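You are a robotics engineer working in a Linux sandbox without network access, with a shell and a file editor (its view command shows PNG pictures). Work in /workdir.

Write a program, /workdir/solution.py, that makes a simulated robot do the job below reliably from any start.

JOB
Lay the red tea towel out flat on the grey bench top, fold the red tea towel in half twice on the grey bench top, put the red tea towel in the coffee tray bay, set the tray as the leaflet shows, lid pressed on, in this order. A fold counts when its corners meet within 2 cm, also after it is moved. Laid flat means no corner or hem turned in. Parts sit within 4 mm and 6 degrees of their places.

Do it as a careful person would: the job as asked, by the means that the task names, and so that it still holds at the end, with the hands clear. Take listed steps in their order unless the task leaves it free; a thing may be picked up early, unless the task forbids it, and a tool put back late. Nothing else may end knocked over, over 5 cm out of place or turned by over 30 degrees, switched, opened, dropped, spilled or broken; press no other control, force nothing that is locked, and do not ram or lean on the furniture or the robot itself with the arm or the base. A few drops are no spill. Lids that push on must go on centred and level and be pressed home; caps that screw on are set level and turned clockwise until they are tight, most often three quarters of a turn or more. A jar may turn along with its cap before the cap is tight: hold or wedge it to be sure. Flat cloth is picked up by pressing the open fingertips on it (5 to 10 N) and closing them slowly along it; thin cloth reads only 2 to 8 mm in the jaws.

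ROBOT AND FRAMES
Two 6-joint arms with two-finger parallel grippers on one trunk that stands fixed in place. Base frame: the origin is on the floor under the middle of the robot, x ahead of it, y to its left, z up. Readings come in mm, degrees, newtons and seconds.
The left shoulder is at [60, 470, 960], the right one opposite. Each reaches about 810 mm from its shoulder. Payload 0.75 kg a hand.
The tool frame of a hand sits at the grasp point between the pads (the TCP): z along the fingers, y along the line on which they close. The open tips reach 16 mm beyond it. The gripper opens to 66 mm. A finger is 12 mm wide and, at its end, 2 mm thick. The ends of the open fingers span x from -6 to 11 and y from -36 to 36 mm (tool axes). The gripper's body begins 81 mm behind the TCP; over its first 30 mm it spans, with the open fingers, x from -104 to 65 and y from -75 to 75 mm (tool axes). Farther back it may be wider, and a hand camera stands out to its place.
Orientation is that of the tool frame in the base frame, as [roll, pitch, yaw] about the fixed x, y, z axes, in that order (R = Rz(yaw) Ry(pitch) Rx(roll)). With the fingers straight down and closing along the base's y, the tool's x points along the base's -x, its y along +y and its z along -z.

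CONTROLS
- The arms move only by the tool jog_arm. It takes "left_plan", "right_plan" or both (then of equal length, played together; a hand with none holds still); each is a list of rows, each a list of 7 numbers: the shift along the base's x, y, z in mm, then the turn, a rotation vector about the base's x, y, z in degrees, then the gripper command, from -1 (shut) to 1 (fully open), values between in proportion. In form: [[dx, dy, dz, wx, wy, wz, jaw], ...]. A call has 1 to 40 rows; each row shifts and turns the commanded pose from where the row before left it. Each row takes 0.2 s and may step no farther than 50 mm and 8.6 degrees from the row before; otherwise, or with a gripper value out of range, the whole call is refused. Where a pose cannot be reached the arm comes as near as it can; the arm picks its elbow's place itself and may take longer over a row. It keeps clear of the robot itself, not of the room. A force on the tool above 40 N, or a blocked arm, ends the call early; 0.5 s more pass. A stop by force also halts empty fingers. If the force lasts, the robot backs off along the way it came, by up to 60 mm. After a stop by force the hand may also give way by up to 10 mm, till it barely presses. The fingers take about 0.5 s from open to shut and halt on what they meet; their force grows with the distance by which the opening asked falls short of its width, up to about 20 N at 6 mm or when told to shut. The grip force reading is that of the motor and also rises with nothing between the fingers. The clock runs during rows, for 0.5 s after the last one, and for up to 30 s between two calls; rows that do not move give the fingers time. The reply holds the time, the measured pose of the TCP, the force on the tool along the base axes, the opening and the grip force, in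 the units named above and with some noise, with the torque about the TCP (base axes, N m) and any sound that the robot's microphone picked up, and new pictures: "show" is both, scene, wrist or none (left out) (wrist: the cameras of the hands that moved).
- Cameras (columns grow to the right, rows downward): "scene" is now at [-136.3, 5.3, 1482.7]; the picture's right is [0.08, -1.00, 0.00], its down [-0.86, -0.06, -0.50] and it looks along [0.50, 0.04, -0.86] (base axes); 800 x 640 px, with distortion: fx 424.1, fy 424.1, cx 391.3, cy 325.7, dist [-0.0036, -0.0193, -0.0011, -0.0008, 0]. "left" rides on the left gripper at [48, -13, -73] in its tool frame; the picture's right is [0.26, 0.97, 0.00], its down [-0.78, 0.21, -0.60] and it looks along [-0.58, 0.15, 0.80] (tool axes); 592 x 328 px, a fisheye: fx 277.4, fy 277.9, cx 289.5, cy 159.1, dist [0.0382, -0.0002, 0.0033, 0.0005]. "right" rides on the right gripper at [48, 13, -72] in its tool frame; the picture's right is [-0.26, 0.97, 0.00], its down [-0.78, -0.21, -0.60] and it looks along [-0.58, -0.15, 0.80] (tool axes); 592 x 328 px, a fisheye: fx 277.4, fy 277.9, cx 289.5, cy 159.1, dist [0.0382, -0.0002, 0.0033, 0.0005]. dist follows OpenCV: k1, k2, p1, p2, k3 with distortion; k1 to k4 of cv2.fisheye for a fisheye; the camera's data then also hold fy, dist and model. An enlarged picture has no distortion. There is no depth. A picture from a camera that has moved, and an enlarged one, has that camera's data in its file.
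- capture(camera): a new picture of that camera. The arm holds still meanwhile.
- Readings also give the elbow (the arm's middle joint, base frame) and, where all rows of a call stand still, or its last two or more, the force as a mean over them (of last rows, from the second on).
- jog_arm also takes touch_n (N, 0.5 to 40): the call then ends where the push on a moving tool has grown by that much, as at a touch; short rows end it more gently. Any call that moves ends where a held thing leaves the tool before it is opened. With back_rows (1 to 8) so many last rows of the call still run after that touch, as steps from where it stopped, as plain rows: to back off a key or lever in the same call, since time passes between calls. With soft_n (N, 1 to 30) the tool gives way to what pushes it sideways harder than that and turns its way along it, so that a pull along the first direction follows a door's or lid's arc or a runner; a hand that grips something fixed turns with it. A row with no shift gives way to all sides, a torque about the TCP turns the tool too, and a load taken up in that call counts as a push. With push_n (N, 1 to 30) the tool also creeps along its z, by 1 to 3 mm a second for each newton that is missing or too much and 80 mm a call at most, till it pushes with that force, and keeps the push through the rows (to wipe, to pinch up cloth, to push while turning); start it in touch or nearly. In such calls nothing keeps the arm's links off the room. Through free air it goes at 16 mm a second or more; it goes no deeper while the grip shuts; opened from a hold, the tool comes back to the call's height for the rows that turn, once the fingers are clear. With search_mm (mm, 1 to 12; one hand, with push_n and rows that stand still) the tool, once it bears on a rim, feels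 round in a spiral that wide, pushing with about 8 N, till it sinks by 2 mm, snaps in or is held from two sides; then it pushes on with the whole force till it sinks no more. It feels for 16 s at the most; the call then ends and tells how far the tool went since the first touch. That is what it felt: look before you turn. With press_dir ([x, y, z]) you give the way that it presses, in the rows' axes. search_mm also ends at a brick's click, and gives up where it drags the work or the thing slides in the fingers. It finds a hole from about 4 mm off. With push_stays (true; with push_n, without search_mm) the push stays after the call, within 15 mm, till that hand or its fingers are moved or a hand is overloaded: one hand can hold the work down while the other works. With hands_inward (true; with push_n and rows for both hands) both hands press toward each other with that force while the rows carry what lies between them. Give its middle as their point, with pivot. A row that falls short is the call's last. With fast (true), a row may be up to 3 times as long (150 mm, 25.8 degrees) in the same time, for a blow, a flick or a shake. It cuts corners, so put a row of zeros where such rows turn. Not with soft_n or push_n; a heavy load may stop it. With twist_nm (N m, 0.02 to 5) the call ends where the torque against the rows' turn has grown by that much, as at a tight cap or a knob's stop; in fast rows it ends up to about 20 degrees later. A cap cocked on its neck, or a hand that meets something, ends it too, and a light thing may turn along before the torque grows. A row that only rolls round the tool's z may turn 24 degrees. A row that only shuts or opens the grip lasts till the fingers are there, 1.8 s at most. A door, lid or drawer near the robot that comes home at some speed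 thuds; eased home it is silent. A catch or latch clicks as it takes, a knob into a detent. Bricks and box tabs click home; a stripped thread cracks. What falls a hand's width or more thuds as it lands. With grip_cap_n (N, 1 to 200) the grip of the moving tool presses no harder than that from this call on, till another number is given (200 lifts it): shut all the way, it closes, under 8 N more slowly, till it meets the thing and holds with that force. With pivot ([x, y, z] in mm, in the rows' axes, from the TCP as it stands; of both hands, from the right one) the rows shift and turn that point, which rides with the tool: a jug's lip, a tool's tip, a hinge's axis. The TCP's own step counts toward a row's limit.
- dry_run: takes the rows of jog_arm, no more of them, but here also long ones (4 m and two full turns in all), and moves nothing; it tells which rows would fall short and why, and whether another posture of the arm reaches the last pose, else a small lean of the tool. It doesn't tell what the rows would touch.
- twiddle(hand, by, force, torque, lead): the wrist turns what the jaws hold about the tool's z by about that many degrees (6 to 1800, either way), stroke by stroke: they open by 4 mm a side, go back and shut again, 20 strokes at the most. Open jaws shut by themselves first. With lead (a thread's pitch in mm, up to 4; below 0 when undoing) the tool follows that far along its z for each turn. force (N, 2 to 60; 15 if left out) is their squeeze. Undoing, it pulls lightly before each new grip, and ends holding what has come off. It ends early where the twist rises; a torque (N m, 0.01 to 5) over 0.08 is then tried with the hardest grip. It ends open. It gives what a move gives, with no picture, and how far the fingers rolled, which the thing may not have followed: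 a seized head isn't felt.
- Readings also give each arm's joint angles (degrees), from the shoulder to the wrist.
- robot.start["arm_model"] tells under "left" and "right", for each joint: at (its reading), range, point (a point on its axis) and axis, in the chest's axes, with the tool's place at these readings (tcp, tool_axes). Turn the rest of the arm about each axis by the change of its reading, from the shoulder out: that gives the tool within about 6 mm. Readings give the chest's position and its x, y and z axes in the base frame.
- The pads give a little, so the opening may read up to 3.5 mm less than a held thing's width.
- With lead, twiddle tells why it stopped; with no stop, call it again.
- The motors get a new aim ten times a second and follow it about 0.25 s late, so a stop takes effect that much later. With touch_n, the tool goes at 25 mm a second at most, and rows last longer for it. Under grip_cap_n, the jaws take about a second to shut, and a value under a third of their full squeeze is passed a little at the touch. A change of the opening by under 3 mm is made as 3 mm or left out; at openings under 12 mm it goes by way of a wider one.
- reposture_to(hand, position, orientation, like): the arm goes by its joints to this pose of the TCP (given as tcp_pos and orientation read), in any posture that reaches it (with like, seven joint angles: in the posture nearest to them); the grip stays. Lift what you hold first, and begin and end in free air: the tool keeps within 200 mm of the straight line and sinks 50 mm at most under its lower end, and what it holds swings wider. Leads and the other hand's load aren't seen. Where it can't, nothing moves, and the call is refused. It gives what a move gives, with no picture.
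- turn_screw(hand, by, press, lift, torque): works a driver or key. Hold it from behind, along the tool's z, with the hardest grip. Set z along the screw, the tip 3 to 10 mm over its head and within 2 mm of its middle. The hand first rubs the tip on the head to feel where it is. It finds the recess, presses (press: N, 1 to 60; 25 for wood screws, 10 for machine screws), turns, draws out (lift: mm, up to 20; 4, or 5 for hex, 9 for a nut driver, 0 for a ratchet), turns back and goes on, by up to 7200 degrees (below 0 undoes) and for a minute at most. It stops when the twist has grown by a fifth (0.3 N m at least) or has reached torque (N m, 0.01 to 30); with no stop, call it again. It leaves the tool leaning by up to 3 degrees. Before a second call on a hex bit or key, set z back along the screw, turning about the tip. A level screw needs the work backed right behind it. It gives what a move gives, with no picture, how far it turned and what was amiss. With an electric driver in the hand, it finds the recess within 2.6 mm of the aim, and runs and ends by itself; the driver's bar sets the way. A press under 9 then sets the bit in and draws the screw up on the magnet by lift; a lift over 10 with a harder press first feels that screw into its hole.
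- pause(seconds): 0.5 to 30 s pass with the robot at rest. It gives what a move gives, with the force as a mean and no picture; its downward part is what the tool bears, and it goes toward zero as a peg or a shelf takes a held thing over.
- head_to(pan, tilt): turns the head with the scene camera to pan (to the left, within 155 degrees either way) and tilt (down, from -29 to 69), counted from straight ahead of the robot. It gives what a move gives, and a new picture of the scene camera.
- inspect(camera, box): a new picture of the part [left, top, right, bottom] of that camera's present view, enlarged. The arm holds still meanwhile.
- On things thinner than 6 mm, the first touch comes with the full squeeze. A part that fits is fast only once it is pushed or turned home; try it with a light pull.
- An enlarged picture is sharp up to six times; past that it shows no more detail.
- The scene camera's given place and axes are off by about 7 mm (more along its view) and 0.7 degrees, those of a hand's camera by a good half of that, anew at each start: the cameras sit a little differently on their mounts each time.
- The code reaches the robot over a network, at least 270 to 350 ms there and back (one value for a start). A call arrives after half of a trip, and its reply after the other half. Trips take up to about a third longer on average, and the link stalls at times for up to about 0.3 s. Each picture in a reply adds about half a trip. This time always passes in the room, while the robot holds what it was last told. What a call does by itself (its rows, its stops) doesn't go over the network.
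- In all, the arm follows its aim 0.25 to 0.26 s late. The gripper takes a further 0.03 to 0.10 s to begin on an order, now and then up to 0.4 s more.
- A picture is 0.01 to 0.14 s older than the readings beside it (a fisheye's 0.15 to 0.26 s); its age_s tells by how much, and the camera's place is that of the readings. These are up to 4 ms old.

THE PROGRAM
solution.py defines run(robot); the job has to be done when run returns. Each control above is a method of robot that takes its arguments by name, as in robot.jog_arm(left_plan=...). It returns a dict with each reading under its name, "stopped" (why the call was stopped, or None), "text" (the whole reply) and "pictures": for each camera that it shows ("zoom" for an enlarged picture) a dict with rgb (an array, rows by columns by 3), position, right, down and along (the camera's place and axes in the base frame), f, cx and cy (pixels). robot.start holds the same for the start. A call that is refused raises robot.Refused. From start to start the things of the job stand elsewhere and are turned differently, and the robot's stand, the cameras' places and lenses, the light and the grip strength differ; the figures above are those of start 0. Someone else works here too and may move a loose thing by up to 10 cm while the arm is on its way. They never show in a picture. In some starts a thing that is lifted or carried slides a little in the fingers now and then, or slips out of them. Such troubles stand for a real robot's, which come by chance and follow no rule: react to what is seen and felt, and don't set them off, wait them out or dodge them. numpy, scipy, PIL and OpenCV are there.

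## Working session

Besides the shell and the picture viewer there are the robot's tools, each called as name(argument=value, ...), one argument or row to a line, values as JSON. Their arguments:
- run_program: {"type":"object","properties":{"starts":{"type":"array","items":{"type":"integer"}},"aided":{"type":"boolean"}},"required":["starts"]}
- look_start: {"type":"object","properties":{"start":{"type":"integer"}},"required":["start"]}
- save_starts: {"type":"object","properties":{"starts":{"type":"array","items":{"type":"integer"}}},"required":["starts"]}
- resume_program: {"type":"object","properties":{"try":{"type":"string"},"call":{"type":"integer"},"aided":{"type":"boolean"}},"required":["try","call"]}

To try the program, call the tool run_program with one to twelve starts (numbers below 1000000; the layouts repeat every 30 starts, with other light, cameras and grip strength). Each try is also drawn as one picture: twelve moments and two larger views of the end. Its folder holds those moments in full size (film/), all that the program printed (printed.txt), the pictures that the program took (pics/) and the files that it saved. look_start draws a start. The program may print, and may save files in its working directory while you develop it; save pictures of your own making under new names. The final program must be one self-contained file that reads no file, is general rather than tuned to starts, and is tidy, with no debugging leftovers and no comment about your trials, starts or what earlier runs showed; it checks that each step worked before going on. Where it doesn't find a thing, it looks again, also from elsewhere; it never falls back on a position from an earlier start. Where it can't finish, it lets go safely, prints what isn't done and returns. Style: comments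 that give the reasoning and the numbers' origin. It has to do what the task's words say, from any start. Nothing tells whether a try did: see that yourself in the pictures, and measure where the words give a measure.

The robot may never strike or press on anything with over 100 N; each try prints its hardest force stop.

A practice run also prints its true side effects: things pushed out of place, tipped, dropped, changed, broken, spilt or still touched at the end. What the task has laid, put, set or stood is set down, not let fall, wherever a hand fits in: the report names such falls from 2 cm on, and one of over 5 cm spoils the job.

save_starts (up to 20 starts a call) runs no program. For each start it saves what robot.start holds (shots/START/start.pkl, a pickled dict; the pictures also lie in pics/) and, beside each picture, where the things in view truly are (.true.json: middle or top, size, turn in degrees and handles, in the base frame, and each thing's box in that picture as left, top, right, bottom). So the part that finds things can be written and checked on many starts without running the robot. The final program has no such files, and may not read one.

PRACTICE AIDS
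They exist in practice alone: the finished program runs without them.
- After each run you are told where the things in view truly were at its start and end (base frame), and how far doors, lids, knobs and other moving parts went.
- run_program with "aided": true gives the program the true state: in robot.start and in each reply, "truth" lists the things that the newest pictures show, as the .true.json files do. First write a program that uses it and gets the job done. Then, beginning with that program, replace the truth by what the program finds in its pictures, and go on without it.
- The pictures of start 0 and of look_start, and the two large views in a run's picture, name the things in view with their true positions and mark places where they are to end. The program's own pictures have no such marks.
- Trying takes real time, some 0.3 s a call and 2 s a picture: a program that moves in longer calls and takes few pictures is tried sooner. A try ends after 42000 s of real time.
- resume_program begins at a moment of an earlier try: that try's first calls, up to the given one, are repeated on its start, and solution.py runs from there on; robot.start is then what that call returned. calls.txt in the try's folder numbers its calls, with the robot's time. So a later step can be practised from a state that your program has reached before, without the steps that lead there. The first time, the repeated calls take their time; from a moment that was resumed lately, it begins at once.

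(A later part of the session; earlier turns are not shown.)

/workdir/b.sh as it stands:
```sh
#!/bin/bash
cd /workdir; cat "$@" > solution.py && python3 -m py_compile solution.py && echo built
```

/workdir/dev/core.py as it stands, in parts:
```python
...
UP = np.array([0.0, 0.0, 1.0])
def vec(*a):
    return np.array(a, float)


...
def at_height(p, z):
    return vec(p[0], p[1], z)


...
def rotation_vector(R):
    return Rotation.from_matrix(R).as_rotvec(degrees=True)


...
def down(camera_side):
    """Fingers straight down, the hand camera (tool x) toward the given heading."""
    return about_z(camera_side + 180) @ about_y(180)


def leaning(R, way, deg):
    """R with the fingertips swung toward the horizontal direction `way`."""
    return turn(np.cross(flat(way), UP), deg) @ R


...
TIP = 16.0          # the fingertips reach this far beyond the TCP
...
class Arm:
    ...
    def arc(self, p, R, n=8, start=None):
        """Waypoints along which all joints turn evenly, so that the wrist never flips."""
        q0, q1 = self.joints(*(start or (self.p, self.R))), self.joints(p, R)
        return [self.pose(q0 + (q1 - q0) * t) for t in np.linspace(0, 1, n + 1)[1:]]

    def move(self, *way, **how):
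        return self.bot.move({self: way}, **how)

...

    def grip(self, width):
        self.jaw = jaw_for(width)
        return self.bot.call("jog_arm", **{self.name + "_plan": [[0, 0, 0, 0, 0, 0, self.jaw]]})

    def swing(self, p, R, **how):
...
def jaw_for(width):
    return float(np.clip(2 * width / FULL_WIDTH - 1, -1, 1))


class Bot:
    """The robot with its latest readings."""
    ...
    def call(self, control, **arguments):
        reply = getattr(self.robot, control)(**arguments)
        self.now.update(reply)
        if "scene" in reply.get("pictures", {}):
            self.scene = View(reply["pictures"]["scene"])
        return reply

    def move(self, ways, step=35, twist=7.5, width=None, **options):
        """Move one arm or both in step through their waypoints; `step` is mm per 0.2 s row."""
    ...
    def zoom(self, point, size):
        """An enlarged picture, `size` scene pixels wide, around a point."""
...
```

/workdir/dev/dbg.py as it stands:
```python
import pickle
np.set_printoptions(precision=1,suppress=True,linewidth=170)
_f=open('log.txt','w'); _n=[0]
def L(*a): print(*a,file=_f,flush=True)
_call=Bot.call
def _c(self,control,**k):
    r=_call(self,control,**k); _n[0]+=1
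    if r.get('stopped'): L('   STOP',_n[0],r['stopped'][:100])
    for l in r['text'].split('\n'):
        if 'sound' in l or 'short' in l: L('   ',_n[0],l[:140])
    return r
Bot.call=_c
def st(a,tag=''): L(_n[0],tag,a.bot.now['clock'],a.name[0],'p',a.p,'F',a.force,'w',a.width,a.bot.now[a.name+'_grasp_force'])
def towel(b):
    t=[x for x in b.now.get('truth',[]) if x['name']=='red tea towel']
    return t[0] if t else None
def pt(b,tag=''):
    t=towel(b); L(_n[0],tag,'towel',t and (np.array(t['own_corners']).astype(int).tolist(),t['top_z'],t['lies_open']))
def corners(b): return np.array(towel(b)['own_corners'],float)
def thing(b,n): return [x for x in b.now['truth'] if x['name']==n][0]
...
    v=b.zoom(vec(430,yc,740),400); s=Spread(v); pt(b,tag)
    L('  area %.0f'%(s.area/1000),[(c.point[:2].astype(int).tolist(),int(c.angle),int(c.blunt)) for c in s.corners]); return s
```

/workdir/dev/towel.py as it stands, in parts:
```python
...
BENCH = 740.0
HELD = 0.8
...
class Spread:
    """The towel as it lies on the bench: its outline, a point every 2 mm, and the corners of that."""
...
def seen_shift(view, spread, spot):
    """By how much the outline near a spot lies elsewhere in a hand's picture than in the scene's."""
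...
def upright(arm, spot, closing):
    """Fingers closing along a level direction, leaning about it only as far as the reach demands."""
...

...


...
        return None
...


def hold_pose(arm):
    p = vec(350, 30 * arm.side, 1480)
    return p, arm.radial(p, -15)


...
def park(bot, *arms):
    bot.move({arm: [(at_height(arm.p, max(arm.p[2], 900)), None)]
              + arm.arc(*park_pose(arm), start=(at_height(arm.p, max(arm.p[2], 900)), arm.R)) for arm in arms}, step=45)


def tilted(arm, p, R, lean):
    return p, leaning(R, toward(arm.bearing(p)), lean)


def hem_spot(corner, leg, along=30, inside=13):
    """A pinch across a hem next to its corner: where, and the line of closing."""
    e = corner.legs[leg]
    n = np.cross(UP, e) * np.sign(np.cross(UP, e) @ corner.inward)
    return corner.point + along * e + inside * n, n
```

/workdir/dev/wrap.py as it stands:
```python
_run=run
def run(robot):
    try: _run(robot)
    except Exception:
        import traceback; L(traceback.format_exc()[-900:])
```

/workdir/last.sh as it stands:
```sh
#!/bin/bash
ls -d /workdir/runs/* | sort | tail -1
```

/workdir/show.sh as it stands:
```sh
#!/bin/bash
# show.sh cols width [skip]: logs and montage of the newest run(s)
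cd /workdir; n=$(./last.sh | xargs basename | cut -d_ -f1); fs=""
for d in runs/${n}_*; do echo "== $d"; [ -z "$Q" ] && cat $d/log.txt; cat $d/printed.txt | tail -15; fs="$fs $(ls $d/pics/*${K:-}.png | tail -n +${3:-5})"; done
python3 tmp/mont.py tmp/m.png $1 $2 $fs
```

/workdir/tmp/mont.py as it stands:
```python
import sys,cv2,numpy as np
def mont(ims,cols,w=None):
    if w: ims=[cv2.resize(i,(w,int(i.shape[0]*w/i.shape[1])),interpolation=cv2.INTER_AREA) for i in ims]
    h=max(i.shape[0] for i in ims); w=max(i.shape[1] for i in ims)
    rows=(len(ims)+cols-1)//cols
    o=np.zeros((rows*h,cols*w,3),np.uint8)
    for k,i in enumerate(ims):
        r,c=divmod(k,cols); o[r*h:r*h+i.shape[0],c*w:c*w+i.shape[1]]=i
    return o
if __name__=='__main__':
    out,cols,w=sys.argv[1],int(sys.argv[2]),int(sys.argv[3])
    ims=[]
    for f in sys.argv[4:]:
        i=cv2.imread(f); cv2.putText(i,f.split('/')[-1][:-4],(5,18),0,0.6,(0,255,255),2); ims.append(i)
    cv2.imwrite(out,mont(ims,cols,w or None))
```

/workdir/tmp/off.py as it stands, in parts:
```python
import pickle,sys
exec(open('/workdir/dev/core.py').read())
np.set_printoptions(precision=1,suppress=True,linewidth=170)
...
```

View /workdir/tmp/m.png

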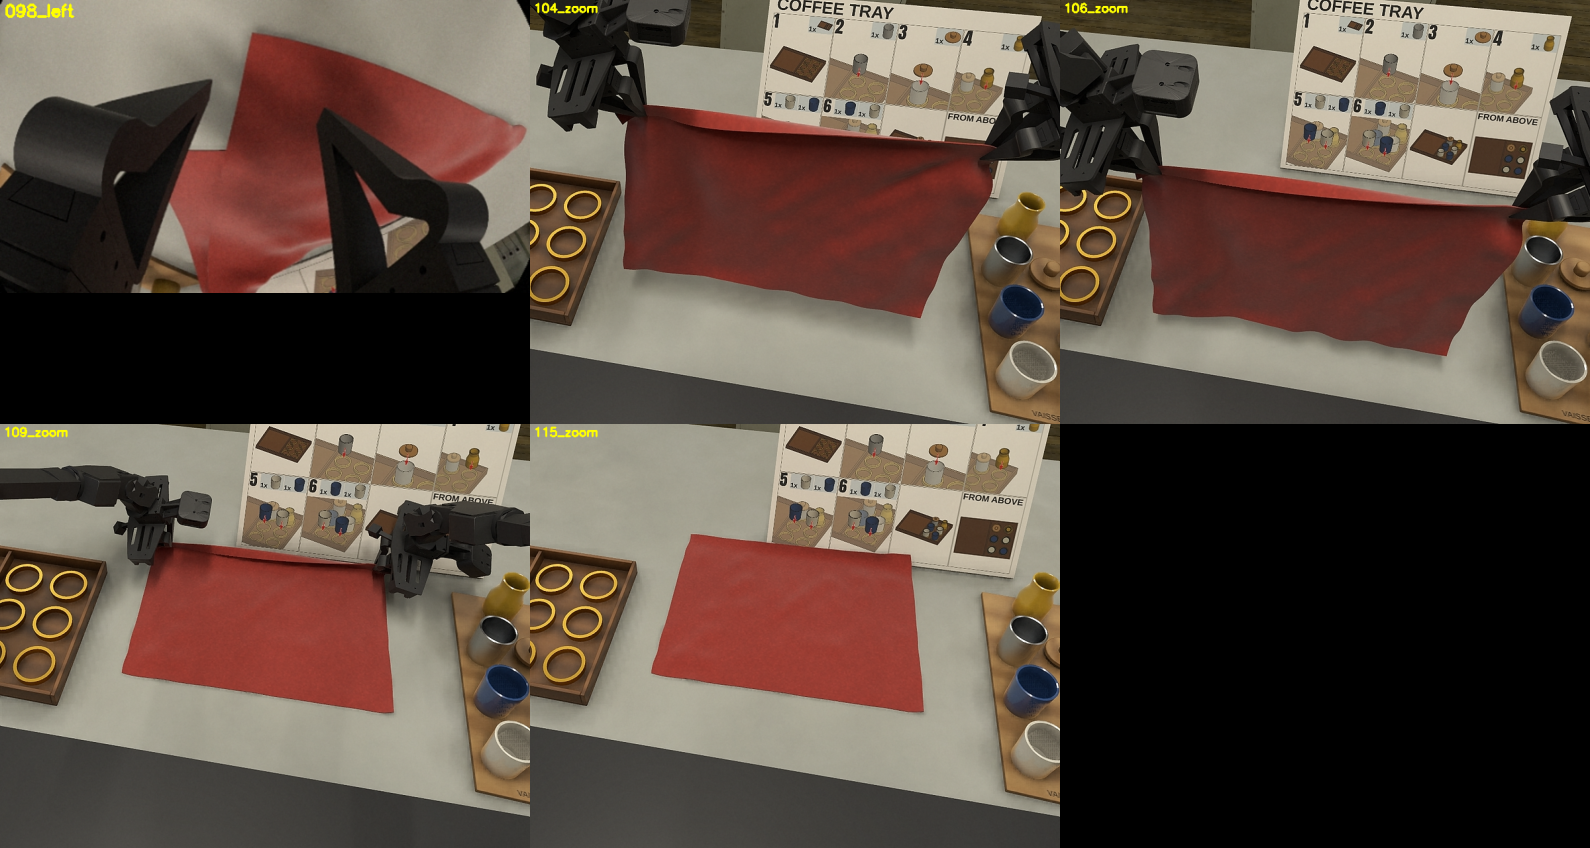

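```bash
cd /workdir
python3 - <<'E'
s=open('/workdir/dev/towel.py').read()
a=s.index('def pinch('); b=s.index('def hold_pose(')
s=s[:a]+'''def travel(arm, p, R, height=880):
    """A way to a pose: straight up to a height that clears everything on the bench, across, and down."""
    start = at_height(arm.p, max(arm.p[2], height)), arm.R
    return [start, *arm.arc(at_height(p, max(p[2], height)), R, start=start), (p, R)]


def pinch(bot, grasps, spread=None, width=50, push=5):
    """Press open fingertips on the cloth and close them slowly along it; grasps is {arm: (spot, R)}."""
    aims = {arm: (at_height(spot, BENCH + 1) - TIP * R[:, 2], R) for arm, (spot, R) in grasps.items()}
    bot.move({arm: travel(arm, p + 45 * UP, R) for arm, (p, R) in aims.items()}, width=width, step=45)
    shifts = {arm: seen_shift(arm.look(), spread, grasps[arm][0]) if spread else vec(0, 0, 0) for arm in aims}
    if any(shift is None for shift in shifts.values()):
        return None
    bot.move({arm: [(p + shifts[arm] + h * UP, R) for h in (25, 7)] for arm, (p, R) in aims.items()}, step=12)
    jaws = [jaw_for(width)] * 7 + list(np.linspace(jaw_for(width), -1, 7)[1:]) + [-1]
    t=bot.now['clock']
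    bot.call("jog_arm", push_n=push, press_dir=[0, 0, -1],
             **{arm.name + "_plan": [[0, 0, 0, 0, 0, 0, float(j)] for j in jaws] for arm in aims})
    for arm in aims:
        arm.jaw = -1.0; st(arm,'pinched in %.1f s, off aim %s'%(bot.now['clock']-t,arm.p-aims[arm][0]-shifts[arm]))
    return shifts if all(arm.width > HELD for arm in aims) else None


'''+s[b:]
open('/workdir/dev/towel.py','w').write(s)
E
cat >> dev/dbg.py <<'E'
def look(b,tag,yc=-30):
    v=b.zoom(vec(430,yc,740),400); s=Spread(v); pt(b,tag)
    L('  area %.0f'%(s.area/1000),[(c.point[:2].astype(int).tolist(),int(c.angle),int(c.blunt)) for c in s.corners]); return s
E
cat > dev/e.py <<'E'
def near_grasps(b,s):
    l,r=b.left,b.right
    near=sorted(sorted(s.corners,key=lambda c:c.point[0])[:2],key=lambda c:-c.point[1]); G={}
    for a,c in zip((l,r),near):
        spot,n=hem_spot(c,int(np.argmin([e[1]*a.side for e in c.legs]))); G[a]=spot,upright(a,spot,n)
    return G
def run(robot):
    b=Bot(robot); l,r=b.left,b.right; b.call('capture',camera='scene')
    s=look(b,'start'); G=near_grasps(b,s)
    sh=pinch(b,G,s); pt(b)
    b.move({a:[(a.p+vec(-10,0,12),None),(a.p+vec(-55,0,10),None)] for a in (l,r)},step=12); st(l); st(r); b.zoom(vec(430,-30,740),400); pt(b)
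    b.move({a:[(a.p,None)] for a in (l,r)},width=36); b.call('pause',seconds=0.5)
    park(b,l,r)
    s=look(b,'flat'); L('call',_n[0])
    G=near_grasps(b,s); sh=pinch(b,G,s,push=3.5); pt(b); L('call',_n[0])
    far=sorted(sorted(s.corners,key=lambda c:c.point[0])[2:],key=lambda c:-c.point[1]); W={}
    for a,c in zip((l,r),far):
        p0=a.p; end=vec(c.point[0]+sh[a][0]-40,c.point[1]+sh[a][1]-30*a.side,775)
        W[a]=[tilted(a,p0+(end-p0)*(1-np.cos(t))/2+UP*105*np.sin(t),G[a][1],15*t/np.pi) for t in np.linspace(0,np.pi,9)[1:]]
    b.move(W,step=20); st(l); st(r); b.zoom(vec(430,-30,740),400); pt(b)
    b.move({a:[(a.p,None)] for a in (l,r)},width=36); b.call('pause',seconds=0.5); b.zoom(vec(430,-30,740),400); pt(b)
    b.move({a:[(a.p+vec(0,25*a.side,25),None)] for a in (l,r)},step=12); park(b,l,r)
    s=look(b,'folded'); L('call',_n[0])
E
./b.sh dev/core.py dev/towel.py dev/dbg.py dev/e.py dev/wrap.py
```

```text
built
```

resume_program(
  try="runs/028_start2",
  call=89,
  aided=true,
)

```text
start 2: the program ran to its end; ended at 235 s after 18 calls; force stops 0; side effects: ct towel is still touched; picture: runs/029_start2/film.png
truly, at the start (base frame, mm): red tea towel middle [332.0, 327.0, 761.0], its own corners [[353.0, 397.0, 743.0], [428.0, 305.0, 763.0], [341.0, 194.0, 741.0], [248.0, 415.0, 741.0]], 26% lying open; grey bench top top [575.0, 10.0, 740.0], turned -90.0 degrees; coffee tray bay top [395.0, -17.0, 745.0], turned -90.0 degrees; espresso cup middle [280.0, -345.0, 777.0], turned -94.0 degrees; espresso cup middle [364.0, -351.0, 777.0], turned -94.0 degrees; espresso cup middle [275.0, -429.0, 777.0], turned -94.0 degrees; espresso cup middle [345.0, -438.0, 777.0], turned 4.0 degrees; sugar pot middle [448.0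, -356.0, 779.0], turned -94.0 degrees; milk flask middle [535.0, -395.0, 786.0], turned 73.0 degrees; sugar pot lid middle [455.0, -427.0, 762.0], turned 178.0 degrees; coffee tray middle [395.0, -100.0, 755.0], turned -90.0 degrees; crockery board middle [397.0, -395.0, 744.0], turned -94.0 degrees; leaflet middle [705.0, -180.0, 873.0], turned -90.0 degrees
truly, at the end (base frame, mm): red tea towel middle [412.0, -12.0, 742.0], its own corners [[289.0, 168.0, 743.0], [285.0, -219.0, 744.0], [578.0, -191.0, 741.0], [531.0, 200.0, 741.0]], 96% lying open; grey bench top top [575.0, 10.0, 740.0], turned -90.0 degrees; coffee tray bay top [394.0, 513.0, 745.0], turned -91.0 degrees; espresso cup middle [280.0, -345.0, 777.0], turned -94.0 degrees; espresso cup middle [364.0, -351.0, 777.0], turned -94.0 degrees; espresso cup middle [275.0, -429.0, 777.0], turned -94.0 degrees; espresso cup middle [345.0, -438.0, 777.0], turned 4.0 degrees; sugar pot middle [448.0, -356.0, 779.0], turned -94.0 degrees; milk flask middle [535.0, -395.0, 786.0], turned 73.0 degrees; sugar pot lid middle [455.0, -427.0, 762.0], turned 178.0 degrees; crockery board middle [397.0, -395.0, 744.0], turned -94.0 degrees; coffee tray middle [392.0, 430.0, 755.0], turned -91.0 degrees; leaflet middle [705.0, -180.0, 873.0], turned -90.0 degrees
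```

```bash
cd /workdir; K=zoom ./show.sh 3 530 2
```

```text
== runs/029_start2
2 start towel ([[327, 172, 741], [332, -218, 744], [617, -217, 763], [621, 169, 742]], 763.0, 0.98)
  area 122 [([623, 171], 92, 3), ([318, 177], 86, 4), ([323, -222], 92, 3), ([640, -228], 77, 4)]
   shift [  9. -12.] misfit 0.9 74
   shift [6.  4.5] misfit 0.8 92
7 pinched in 8.9 s, off aim [3.  2.9 1.1] 202.8 l p [344.  139.3 758.1] F [-2.   1.6  7.3] w 3.5 4.0
7 pinched in 8.9 s, off aim [ 2.6 -0.6 -1.1] 202.8 r p [ 345.  -188.6  755.9] F [-0.2 -0.3  7.5] w 0.0 9.6
7  towel ([[344, 173, 742], [312, -215, 744], [605, -219, 741], [597, 172, 742]], 759.0, 0.97)
8  204.8 l p [286.8 138.4 764.9] F [ 3.  -3.4 -2.7] w 2.4 27.1
8  204.8 r p [ 289.  -187.9  764. ] F [ 3.2  3.8 -3.5] w 0.0 9.6
9  towel ([[285, 172, 749], [307, -218, 744], [600, -184, 741], [544, 199, 741]], 766.0, 0.96)
13 flat towel ([[264, 168, 747], [307, -218, 744], [600, -184, 741], [544, 199, 742]], 758.0, 0.98)
  area 118 [([544, 203], 92, 2), ([264, 176], 88, 4), ([299, -224], 91, 3), ([598, -188], 94, 3)]
call 13
   shift [ 10.5 -12. ] misfit 0.9 27
   shift [6.  1.5] misfit 0.8 40
18 pinched in 13.4 s, off aim [2.4 1.7 1.3] 234.4 l p [291.8 136.7 758.3] F [ 0.  -0.9  6.9] w 2.4 17.9
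18 pinched in 13.4 s, off aim [ 1.5 -0.2 -0.9] 234.4 r p [ 317.5 -191.7  756.1] F [-0.5  0.   5.4] w 0.0 2.0
18  towel ([[289, 168, 743], [285, -219, 744], [578, -191, 741], [531, 200, 741]], 759.0, 0.96)
call 18
Traceback (most recent call last):
  File "solution.py", line 551, in run
    try: _run(robot)
         ~~~~^^^^^^^
  File "solution.py", line 543, in run
    p0=a.p; end=vec(c.point[0]+sh[a][0]-40,c.point[1]+sh[a][1]-30*a.side,775)
                               ~~^^^
TypeError: 'NoneType' object is not subscriptable
```

View /workdir/tmp/m.png

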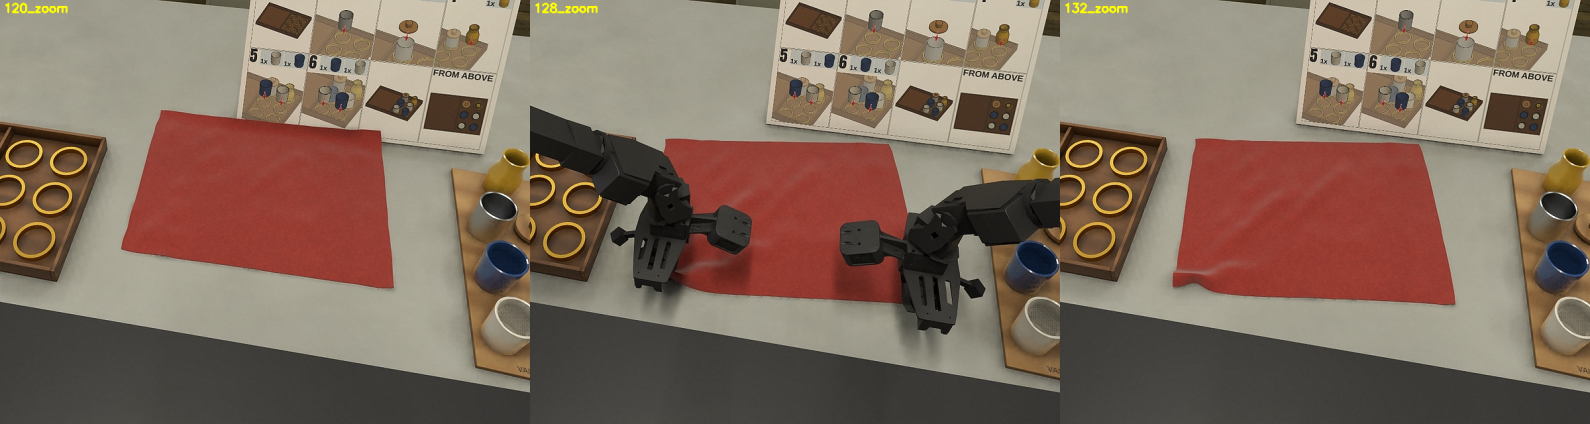

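```bash
cd /workdir
cat > dev/e.py <<'E'
def run(robot):
    b=Bot(robot); l,r=b.left,b.right; b.call('capture',camera='scene')
    spots={l:vec(340,141,0),r:vec(343,-188,0)}
    R={a:upright(a,spots[a],vec(1,0,0)) for a in (l,r)}
    P={a:at_height(spots[a],757) for a in (l,r)}
    def tilt(a): return np.degrees(np.arctan2(a.R[0,2],-a.R[2,2]))   # + = tips toward +x = near finger low
    def rep(tag): L(tag,'t %.1f'%b.now['clock'],*['| %s tilt %.1f p %s Fz %.1f Ty %.2f'%(a.name[0],tilt(a),np.array2string(a.p,precision=2),a.force[2],b.now[a.name+'_torque'][1]) for a in (l,r)])
    def rows(rs,**k): b.call('jog_arm',left_plan=rs,right_plan=rs,**k)
    j=jaw_for(60); still=[0,0,0,0,0,0,j]
    b.move({a:travel(a,P[a]+30*UP,R[a]) for a in (l,r)},width=60,step=45)
    for t0 in (-6,6):
        b.move({a:[(P[a]+h*UP,leaning(R[a],vec(1,0,0),t0)) for h in (25,8)] for a in (l,r)},step=12); rep('above')
        for k in range(2): rows([still]*12,push_n=10,soft_n=1,press_dir=[0,0,-1]); rep(' soft')
        b.move({a:[(P[a]+25*UP,None)] for a in (l,r)})
    b.move({a:[(P[a]+h*UP,leaning(R[a],vec(1,0,0),-9)) for h in (25,8)] for a in (l,r)},step=12); rep('above')
    rows([still]*8,push_n=5,press_dir=[0,0,-1]); rep('rock')
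    for s in (-1,1):
        for k in range(6): rows([[0,0,0,0,3*s,0,j]]+[still]*3,push_n=5,press_dir=[0,0,-1]); rep('rock')
E
./b.sh dev/core.py dev/towel.py dev/dbg.py dev/e.py dev/wrap.py
```

```text
built
```

resume_program(
  try="runs/028_start2",
  call=89,
  aided=true,
)

```text
start 2: the program ran to its end; ended at 233 s after 24 calls; force stops 0; side effects: ct towel is still touched; picture: runs/030_start2/film.png
truly, at the start (base frame, mm): red tea towel middle [332.0, 327.0, 761.0], its own corners [[353.0, 397.0, 743.0], [428.0, 305.0, 763.0], [341.0, 194.0, 741.0], [248.0, 415.0, 741.0]], 26% lying open; grey bench top top [575.0, 10.0, 740.0], turned -90.0 degrees; coffee tray bay top [395.0, -17.0, 745.0], turned -90.0 degrees; espresso cup middle [280.0, -345.0, 777.0], turned -94.0 degrees; espresso cup middle [364.0, -351.0, 777.0], turned -94.0 degrees; espresso cup middle [275.0, -429.0, 777.0], turned -94.0 degrees; espresso cup middle [345.0, -438.0, 777.0], turned 4.0 degrees; sugar pot middle [448.0, -356.0, 779.0], turned -94.0 degrees; milk flask middle [535.0, -395.0, 786.0], turned 73.0 degrees; sugar pot lid middle [455.0, -427.0, 762.0], turned 178.0 degrees; coffee tray middle [395.0, -100.0, 755.0], turned -90.0 degrees; crockery board middle [397.0, -395.0, 744.0], turned -94.0 degrees; leaflet middle [705.0, -180.0, 873.0], turned -90.0 degrees
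truly, at the end (base frame, mm): red tea towel middle [476.0, -25.0, 742.0], its own corners [[332.0, 172.0, 741.0], [335.0, -217.0, 744.0], [617.0, -217.0, 763.0], [621.0, 169.0, 742.0]], 98% lying open; grey bench top top [575.0, 10.0, 740.0], turned -90.0 degrees; coffee tray bay top [394.0, 513.0, 745.0], turned -91.0 degrees; espresso cup middle [280.0, -345.0, 777.0], turned -94.0 degrees; espresso cup middle [364.0, -351.0, 777.0], turned -94.0 degrees; espresso cup middle [275.0, -429.0, 777.0], turned -94.0 degrees; espresso cup middle [345.0, -438.0, 777.0], turned 4.0 degrees; sugar pot middle [448.0, -356.0, 779.0], turned -94.0 degrees; milk flask middle [535.0, -395.0, 786.0], turned 73.0 degrees; sugar pot lid middle [455.0, -427.0, 762.0], turned 178.0 degrees; crockery board middle [397.0, -395.0, 744.0], turned -94.0 degrees; coffee tray middle [392.0, 430.0, 755.0], turned -91.0 degrees; leaflet middle [705.0, -180.0, 873.0], turned -90.0 degrees
```

```bash
cd /workdir; cat $(./last.sh)/log.txt
```

```text
above t 192.3 | l tilt -6.0 p [342.1 144.6 764.2] Fz 2.2 Ty 0.02 | r tilt -6.0 p [ 342.5 -189.4  763.8] Fz 1.4 Ty 0.04
 soft t 195.5 | l tilt -4.8 p [344.1 142.7 760.7] Fz 11.3 Ty -0.20 | r tilt -4.9 p [ 344.7 -187.7  758.7] Fz 11.7 Ty -0.17
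 soft t 198.8 | l tilt -3.8 p [343.7 142.7 760.3] Fz 10.9 Ty -0.19 | r tilt -3.8 p [ 344.6 -187.   758.5] Fz 11.5 Ty -0.23
above t 201.7 | l tilt 6.6 p [339.6 140.5 768. ] Fz 2.1 Ty 0.07 | r tilt 6.2 p [ 341.8 -187.5  766.7] Fz 1.8 Ty 0.04
 soft t 204.9 | l tilt 4.8 p [339.8 141.1 759.2] Fz 14.4 Ty 0.36 | r tilt 4.3 p [ 341.6 -188.4  755.8] Fz 12.7 Ty 0.31
 soft t 208.2 | l tilt 3.1 p [340.3 141.1 758.3] Fz 9.3 Ty 0.21 | r tilt 4.0 p [ 341.9 -188.5  755.7] Fz 8.1 Ty -0.11
above t 211.0 | l tilt -9.4 p [337.9 144.2 765.1] Fz 2.1 Ty 0.01 | r tilt -9.1 p [ 341.7 -191.8  764.1] Fz 1.0 Ty 0.02
rock t 213.5 | l tilt -9.2 p [339.2 143.4 762.8] Fz 7.5 Ty -0.22 | r tilt -9.0 p [ 342.6 -190.9  760.2] Fz 8.2 Ty -0.27
rock t 215.1 | l tilt -6.7 p [340.2 142.5 761.7] Fz 6.1 Ty -0.13 | r tilt -6.6 p [ 343.7 -190.   759.4] Fz 7.1 Ty -0.11
rock t 216.8 | l tilt -3.5 p [339.7 142.2 760.1] Fz 5.6 Ty -0.09 | r tilt -3.3 p [ 343.5 -188.9  758.3] Fz 8.4 Ty -0.15
rock t 218.4 | l tilt -0.1 p [339.9 141.9 758.5] Fz 7.4 Ty -0.10 | r tilt -0.1 p [ 343.6 -188.4  757. ] Fz 5.9 Ty -0.08
rock t 220.0 | l tilt 2.5 p [340.  141.6 758. ] Fz 6.9 Ty 0.41 | r tilt 2.9 p [ 344.2 -187.7  755.9] Fz 7.6 Ty -0.15
rock t 221.7 | l tilt 5.6 p [338.7 141.1 759.7] Fz 8.8 Ty 0.47 | r tilt 5.7 p [ 343.8 -187.1  756.8] Fz 7.4 Ty 0.42
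rock t 223.3 | l tilt 8.5 p [337.4 141.  761.5] Fz 8.2 Ty 0.44 | r tilt 8.7 p [ 342.6 -185.9  758.8] Fz 8.3 Ty 0.42
rock t 224.9 | l tilt 5.9 p [337.4 145.3 760.1] Fz 10.6 Ty 0.33 | r tilt 5.7 p [ 340.6 -192.   756.9] Fz 10.6 Ty 0.31
rock t 226.6 | l tilt 2.8 p [338.1 145.8 758.2] Fz 7.6 Ty 0.21 | r tilt 2.9 p [ 341.3 -192.4  756. ] Fz 7.0 Ty -0.21
rock t 228.2 | l tilt 0.1 p [339.4 145.2 758.4] Fz 6.7 Ty -0.28 | r tilt -0.1 p [ 342.6 -193.1  757.3] Fz 8.1 Ty -0.27
rock t 229.9 | l tilt -3.0 p [340.5 145.3 760.1] Fz 7.8 Ty -0.27 | r tilt -3.1 p [ 343.5 -193.7  758.4] Fz 7.0 Ty -0.23
rock t 231.5 | l tilt -5.6 p [341.6 145.1 761.4] Fz 6.2 Ty -0.28 | r tilt -5.9 p [ 344.  -193.8  759.7] Fz 7.8 Ty -0.25
rock t 233.2 | l tilt -8.7 p [342.6 145.4 763. ] Fz 6.8 Ty -0.30 | r tilt -8.8 p [ 344.8 -193.6  760.5] Fz 8.0 Ty -0.30
```

```bash
cd /workdir
cat > dev/e.py <<'E'
def run(robot):
    b=Bot(robot); l,r=b.left,b.right; b.call('capture',camera='scene')
    spots={l:vec(340,141,0),r:vec(343,-188,0)}
    R={a:upright(a,spots[a],vec(1,0,0)) for a in (l,r)}
    P={a:at_height(spots[a],757) for a in (l,r)}
    def tilt(a): return np.degrees(np.arctan2(a.R[0,2],-a.R[2,2]))   # + = tips toward +x = near finger low
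    def rep(tag): L(tag,'t %.1f'%b.now['clock'],*['| %s tilt %.1f p %s Fz %.1f Ty %.2f'%(a.name[0],tilt(a),np.array2string(a.p,precision=2),a.force[2],b.now[a.name+'_torque'][1]) for a in (l,r)])
    def rows(rs,**k): b.call('jog_arm',left_plan=rs,right_plan=rs,**k)
    j=jaw_for(60); still=[0,0,0,0,0,0,j]
    b.move({a:travel(a,P[a]+30*UP,R[a]) for a in (l,r)},width=60,step=45)
    for push,tw,rate in ((7,0.15,0.7),(7,0.25,0.7),(7,0.08,0.7),(5,0.1,0.5)):
        L(push,tw,rate)
        b.move({a:[(P[a]+h*UP,leaning(R[a],vec(1,0,0),-7)) for h in (25,8)] for a in (l,r)},step=12)
        rows([still]*6,push_n=push,press_dir=[0,0,-1]); rep('down')
        for a in (l,r):
            b.call('jog_arm',**{a.name+'_plan':[[0,0,0,0,-rate,0,j]]*int(16/rate)},push_n=push,twist_nm=tw,press_dir=[0,0,-1]); rep('rolled')
        b.move({a:[(P[a]+25*UP,None)] for a in (l,r)})
E
./b.sh dev/core.py dev/towel.py dev/dbg.py dev/e.py dev/wrap.py
```

```text
built
```

resume_program(
  try="runs/028_start2",
  call=89,
  aided=true,
)

```text
start 2: the program ran to its end; ended at 245 s after 22 calls; force stops 0; side effects: none; picture: runs/031_start2/film.png
truly, at the start (base frame, mm): red tea towel middle [332.0, 327.0, 761.0], its own corners [[353.0, 397.0, 743.0], [428.0, 305.0, 763.0], [341.0, 194.0, 741.0], [248.0, 415.0, 741.0]], 26% lying open; grey bench top top [575.0, 10.0, 740.0], turned -90.0 degrees; coffee tray bay top [395.0, -17.0, 745.0], turned -90.0 degrees; espresso cup middle [280.0, -345.0, 777.0], turned -94.0 degrees; espresso cup middle [364.0, -351.0, 777.0], turned -94.0 degrees; espresso cup middle [275.0, -429.0, 777.0], turned -94.0 degrees; espresso cup middle [345.0, -438.0, 777.0], turned 4.0 degrees; sugar pot middle [448.0,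 -356.0, 779.0], turned -94.0 degrees; milk flask middle [535.0, -395.0, 786.0], turned 73.0 degrees; sugar pot lid middle [455.0, -427.0, 762.0], turned 178.0 degrees; coffee tray middle [395.0, -100.0, 755.0], turned -90.0 degrees; crockery board middle [397.0, -395.0, 744.0], turned -94.0 degrees; leaflet middle [705.0, -180.0, 873.0], turned -90.0 degrees
truly, at the end (base frame, mm): red tea towel middle [476.0, -25.0, 742.0], its own corners [[333.0, 173.0, 741.0], [336.0, -218.0, 744.0], [617.0, -217.0, 763.0], [621.0, 169.0, 742.0]], 97% lying open; grey bench top top [575.0, 10.0, 740.0], turned -90.0 degrees; coffee tray bay top [394.0, 513.0, 745.0], turned -91.0 degrees; espresso cup middle [280.0, -345.0, 777.0], turned -94.0 degrees; espresso cup middle [364.0, -351.0, 777.0], turned -94.0 degrees; espresso cup middle [275.0, -429.0, 777.0], turned -94.0 degrees; espresso cup middle [345.0, -438.0, 777.0], turned 4.0 degrees; sugar pot middle [448.0, -356.0, 779.0], turned -94.0 degrees; milk flask middle [535.0, -395.0, 786.0], turned 73.0 degrees; sugar pot lid middle [455.0, -427.0, 762.0], turned 178.0 degrees; crockery board middle [397.0, -395.0, 744.0], turned -94.0 degrees; coffee tray middle [392.0, 430.0, 755.0], turned -91.0 degrees; leaflet middle [705.0, -180.0, 873.0], turned -90.0 degrees
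```

```bash
cd /workdir; cat $(./last.sh)/log.txt
```

```text
7 0.15 0.7
down t 194.3 | l tilt -6.6 p [343.6 143.6 761.6] Fz 11.5 Ty -0.38 | r tilt -6.6 p [ 343.1 -189.4  759.3] Fz 11.8 Ty -0.33
   STOP 5 stopped in row 16 (left hand): the torque grew by the amount asked; the commanded pose is now the me
rolled t 198.2 | l tilt 2.2 p [341.3 143.  757.9] Fz 1.2 Ty -0.07 | r tilt -6.7 p [ 342.8 -189.5  759.6] Fz 4.3 Ty -0.20
   STOP 6 stopped in row 17 (right hand): the torque grew by the amount asked; the commanded pose is now the m
rolled t 202.3 | l tilt 2.2 p [341.6 142.7 758.1] Fz -0.2 Ty -0.06 | r tilt 4.1 p [ 344.5 -184.9  756.1] Fz 0.8 Ty -0.02
7 0.25 0.7
down t 207.2 | l tilt -6.9 p [339.7 142.3 761.6] Fz 10.6 Ty -0.35 | r tilt -6.8 p [ 343.4 -188.4  759.3] Fz 12.2 Ty -0.34
   STOP 10 stopped in row 16 (left hand): the torque grew by the amount asked; the commanded pose is now the me
rolled t 211.2 | l tilt 2.3 p [338.5 141.6 758.4] Fz 0.4 Ty -0.07 | r tilt -6.8 p [ 343.3 -188.3  759.7] Fz 4.5 Ty -0.13
   STOP 11 stopped in row 17 (right hand): the torque grew by the amount asked; the commanded pose is now the m
rolled t 215.4 | l tilt 2.2 p [338.9 141.3 758.6] Fz -0.2 Ty 0.01 | r tilt 4.2 p [ 345.4 -182.7  756.4] Fz 0.7 Ty -0.04
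7 0.08 0.7
down t 220.3 | l tilt -6.7 p [339.6 139.4 761.8] Fz 12.5 Ty -0.32 | r tilt -6.7 p [ 341.8 -190.4  759.4] Fz 10.4 Ty -0.26
   STOP 15 stopped in row 16 (left hand): the torque grew by the amount asked; the commanded pose is now the me
rolled t 224.2 | l tilt 2.1 p [337.2 139.4 758.1] Fz 1.1 Ty -0.08 | r tilt -6.8 p [ 341.7 -190.4  759.6] Fz 3.0 Ty -0.11
   STOP 16 stopped in row 17 (right hand): the torque grew by the amount asked; the commanded pose is now the m
rolled t 228.3 | l tilt 2.1 p [337.5 139.1 758.3] Fz 0.0 Ty -0.01 | r tilt 4.1 p [ 343.6 -185.4  756. ] Fz 0.6 Ty 0.00
5 0.1 0.5
down t 233.2 | l tilt -7.3 p [339.  143.3 762.2] Fz 7.9 Ty -0.23 | r tilt -6.8 p [ 343.  -188.6  759.5] Fz 11.4 Ty -0.21
   STOP 20 stopped in row 22 (left hand): the torque grew by the amount asked; the commanded pose is now the me
rolled t 238.3 | l tilt 2.0 p [338.7 142.3 758. ] Fz 0.5 Ty -0.10 | r tilt -6.9 p [ 343.1 -188.4  759.7] Fz 3.1 Ty -0.15
   STOP 21 stopped in row 23 (right hand): the torque grew by the amount asked; the commanded pose is now the m
rolled t 243.7 | l tilt 2.0 p [339.1 141.9 758.2] Fz -0.8 Ty -0.02 | r tilt 4.4 p [ 345.7 -182.7  756.1] Fz 1.3 Ty 0.01
```

```bash
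cd /workdir
python3 - <<'E'
s=open('/workdir/dev/towel.py').read()
a=s.index('def pinch('); b=s.index('def hold_pose(')
s=s[:a]+'''def pinch(bot, grasps, spread=None, width=58):
    """Pinch up cloth; grasps is {arm: (spot, level direction from the outer to the inner finger)}."""
    aims = {}
    for arm, (spot, inward) in grasps.items():
        R = upright(arm, spot, inward)
        aims[arm] = at_height(spot, BENCH + 1) - TIP * R[:, 2], leaning(R, inward, -9)
    bot.move({arm: travel(arm, p + 45 * UP, R) for arm, (p, R) in aims.items()}, width=width, step=45)
    shifts = {arm: seen_shift(arm.look(), spread, grasps[arm][0]) if spread else vec(0, 0, 0) for arm in aims}
    if any(shift is None for shift in shifts.values()):
        return None
    bot.move({arm: [(p + shifts[arm] + h * UP, R) for h in (25, 9)] for arm, (p, R) in aims.items()}, step=12)
    press = dict(push_n=6, press_dir=[0, 0, -1])
    t=bot.now['clock']
    for arm in aims:
        axis = np.cross(grasps[arm][1], UP)
        rows = [[0, 0, 0, 0, 0, 0, arm.jaw]] * 6
        arm.rows(rows, **press)
        arm.rows([[0, 0, 0, *(0.8 * axis), arm.jaw]] * 23, twist_nm=0.15, **press)
        L('   level %.1f'%(rotation_vector(arm.R@aims[arm][1].T)@axis-9),arm.p)
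        jaws = [arm.jaw] * 4 + list(np.linspace(arm.jaw, -1, 9)[1:]) + [-1] * 2
        arm.rows([[0, 0, 0, *(0.07 * axis), jaw] for jaw in jaws], **press)
        st(arm,'pinched in %.1f s, off aim %s'%(bot.now['clock']-t,arm.p-aims[arm][0]-shifts[arm]))
    return shifts if all(arm.width > HELD for arm in aims) else None


'''+s[b:]
s=s.replace('along=30, inside=13','along=30, inside=12')
open('/workdir/dev/towel.py','w').write(s)
s=open('/workdir/dev/core.py').read()
s=s.replace('''    def grip(self, width):
        self.jaw = jaw_for(width)
        return self.bot.call("jog_arm", **{self.name + "_plan": [[0, 0, 0, 0, 0, 0, self.jaw]]})
''','''    def rows(self, rows, **options):
        self.jaw = rows[-1][6]
        return self.bot.call("jog_arm", **{self.name + "_plan": np.array(rows, float).tolist()}, **options)

    def grip(self, width, **options):
        return self.rows([[0, 0, 0, 0, 0, 0, jaw_for(width)]], **options)
''')
open('/workdir/dev/core.py','w').write(s)
E
cat > dev/e.py <<'E'
def near_grasps(b,s):
    l,r=b.left,b.right
    near=sorted(sorted(s.corners,key=lambda c:c.point[0])[:2],key=lambda c:-c.point[1]); G={}
    for a,c in zip((l,r),near):
        G[a]=hem_spot(c,int(np.argmin([e[1]*a.side for e in c.legs])))
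    return G
def run(robot):
    b=Bot(robot); l,r=b.left,b.right; b.call('capture',camera='scene')
    s=look(b,'start'); G=near_grasps(b,s)
    sh=pinch(b,G,s); pt(b)
    b.move({a:[(a.p+vec(-10,0,12),None),(a.p+vec(-45,0,10),None)] for a in (l,r)},step=12); st(l); st(r); pt(b)
    b.move({a:[(a.p,None)] for a in (l,r)},width=50); b.call('pause',seconds=0.5)
    park(b,l,r)
    s=look(b,'flat'); L('call',_n[0])
    G=near_grasps(b,s); sh=pinch(b,G,s); pt(b); L('call',_n[0])
    far=sorted(sorted(s.corners,key=lambda c:c.point[0])[2:],key=lambda c:-c.point[1]); W={}
    for a,c in zip((l,r),far):
        p0=a.p; end=vec(c.point[0]+sh[a][0]-40,c.point[1]+sh[a][1]-30*a.side,775)
        W[a]=[tilted(a,p0+(end-p0)*(1-np.cos(t))/2+UP*105*np.sin(t),a.R,15*t/np.pi) for t in np.linspace(0,np.pi,9)[1:]]
    b.move(W,step=20); st(l); st(r); b.zoom(vec(430,-30,740),400); pt(b)
    b.move({a:[(a.p,None)] for a in (l,r)},width=50); b.call('pause',seconds=0.5); b.zoom(vec(430,-30,740),400); pt(b)
    b.move({a:[(a.p+vec(0,25*a.side,25),None)] for a in (l,r)},step=12); park(b,l,r)
    s=look(b,'folded'); L('call',_n[0])
E
./b.sh dev/core.py dev/towel.py dev/dbg.py dev/e.py dev/wrap.py
```

```text
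built
```

resume_program(
  try="runs/028_start2",
  call=89,
  aided=true,
)

```text
start 2: the program ran to its end; ended at 268 s after 35 calls; force stops 0; side effects: none; picture: runs/032_start2/film.png
truly, at the start (base frame, mm): red tea towel middle [332.0, 327.0, 761.0], its own corners [[353.0, 397.0, 743.0], [428.0, 305.0, 763.0], [341.0, 194.0, 741.0], [248.0, 415.0, 741.0]], 26% lying open; grey bench top top [575.0, 10.0, 740.0], turned -90.0 degrees; coffee tray bay top [395.0, -17.0, 745.0], turned -90.0 degrees; espresso cup middle [280.0, -345.0, 777.0], turned -94.0 degrees; espresso cup middle [364.0, -351.0, 777.0], turned -94.0 degrees; espresso cup middle [275.0, -429.0, 777.0], turned -94.0 degrees; espresso cup middle [345.0, -438.0, 777.0], turned 4.0 degrees; sugar pot middle [448.0, -356.0, 779.0], turned -94.0 degrees; milk flask middle [535.0, -395.0, 786.0], turned 73.0 degrees; sugar pot lid middle [455.0, -427.0, 762.0], turned 178.0 degrees; coffee tray middle [395.0, -100.0, 755.0], turned -90.0 degrees; crockery board middle [397.0, -395.0, 744.0], turned -94.0 degrees; leaflet middle [705.0, -180.0, 873.0], turned -90.0 degrees
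truly, at the end (base frame, mm): red tea towel middle [502.0, -30.0, 744.0], its own corners [[521.0, 166.0, 744.0], [518.0, -229.0, 745.0], [540.0, -223.0, 741.0], [548.0, 167.0, 741.0]], 43% lying open; grey bench top top [575.0, 10.0, 740.0], turned -90.0 degrees; coffee tray bay top [394.0, 513.0, 745.0], turned -91.0 degrees; espresso cup middle [280.0, -345.0, 777.0], turned -94.0 degrees; espresso cup middle [364.0, -351.0, 777.0], turned -94.0 degrees; espresso cup middle [275.0, -429.0, 777.0], turned -94.0 degrees; espresso cup middle [345.0, -438.0, 777.0], turned 4.0 degrees; sugar pot middle [448.0, -356.0, 779.0], turned -94.0 degrees; milk flask middle [535.0, -395.0, 786.0], turned 73.0 degrees; sugar pot lid middle [455.0, -427.0, 762.0], turned 178.0 degrees; coffee tray middle [392.0, 430.0, 755.0], turned -91.0 degrees; crockery board middle [397.0, -395.0, 744.0], turned -94.0 degrees
```

```bash
cd /workdir; K=zoom ./show.sh 2 700 3
```

```text
== runs/032_start2
2 start towel ([[327, 172, 741], [332, -218, 744], [617, -217, 763], [621, 169, 742]], 763.0, 0.98)
  area 122 [([318, 177], 86, 4), ([323, -222], 92, 3), ([640, -228], 77, 5), ([623, 171], 93, 2)]
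   shift [  9. -12.] misfit 0.8 81
   shift [6.  1.5] misfit 0.9 93
   STOP 8 stopped in row 17 (left hand): the torque grew by the amount asked; the commanded pose is now the me
   level 2.4 [340.4 138.6 758.1]
9 pinched in 9.8 s, off aim [ 4.6 -1.3  1.1] 203.9 l p [344.6 134.9 758.1] F [ 0.8 -0.2 10. ] w 6.6 4.6
   STOP 11 stopped in row 19 (right hand): the torque grew by the amount asked; the commanded pose is now the m
   level 4.3 [ 342.1 -186.2  756.3]
12 pinched in 19.9 s, off aim [ 4.5  7.  -0.6] 214.0 r p [ 345.9 -184.   756.4] F [-2.  -2.4  8.2] w 2.4 22.3
12  towel ([[345, 169, 743], [345, -213, 741], [601, -221, 741], [602, 171, 741]], 759.0, 0.94)
13  215.9 l p [299.9 131.1 772. ] F [ 3.7 -4.3 -2.2] w 2.1 26.7
13  215.9 r p [ 301.  -181.   765.3] F [ 2.7  3.8 -2.9] w 2.4 22.6
13  towel ([[302, 165, 756], [301, -210, 750], [561, -225, 741], [563, 168, 741]], 773.0, 0.94)
17 flat towel ([[282, 170, 749], [269, -213, 741], [561, -225, 741], [564, 167, 741]], 757.0, 0.98)
  area 118 [([563, 169], 92, 2), ([282, 178], 90, 4), ([262, -218], 92, 1), ([559, -229], 94, 2)]
call 17
   shift [  9. -12.] misfit 1.0 32
   shift [7.5 1.5] misfit 0.8 98
   STOP 23 stopped in row 17 (left hand): the torque grew by the amount asked; the commanded pose is now the me
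   level 2.6 [300.2 134.9 758.2]
24 pinched in 9.8 s, off aim [ 3.1 -3.8  1.5] 241.6 l p [303.4 131.4 758.5] F [-1.5  0.3  9.5] w 2.1 27.1
   STOP 26 stopped in row 18 (right hand): the torque grew by the amount asked; the commanded pose is now the m
   level 4.1 [ 282.2 -183.6  756.5]
27 pinched in 19.9 s, off aim [ 3.8  6.5 -0.7] 251.7 r p [ 287.  -181.   756.3] F [-0.2 -0.6  8.5] w 6.6 3.4
27  towel ([[308, 163, 748], [279, -210, 742], [543, -221, 741], [544, 173, 741]], 765.0, 0.92)
call 27
28  257.3 l p [534.6 123.3 783. ] F [-5.5  2.9  1.3] w 2.1 27.0
28  257.3 r p [ 525.9 -195.   776.4] F [-4.5 -2.9  2.2] w 2.4 25.6
29  towel ([[539, 150, 767], [524, -223, 756], [539, -223, 741], [548, 167, 741]], 785.0, 0.41)
32  towel ([[521, 166, 744], [518, -229, 745], [540, -223, 741], [548, 167, 741]], 763.0, 0.43)
35 folded towel ([[521, 166, 744], [518, -229, 745], [540, -223, 741], [548, 167, 741]], 763.0, 0.43)
  area 51 [([564, 166], 96, 2), ([435, 176], 88, 2), ([427, -231], 83, 5), ([555, -243], 81, 3)]
call 35
```

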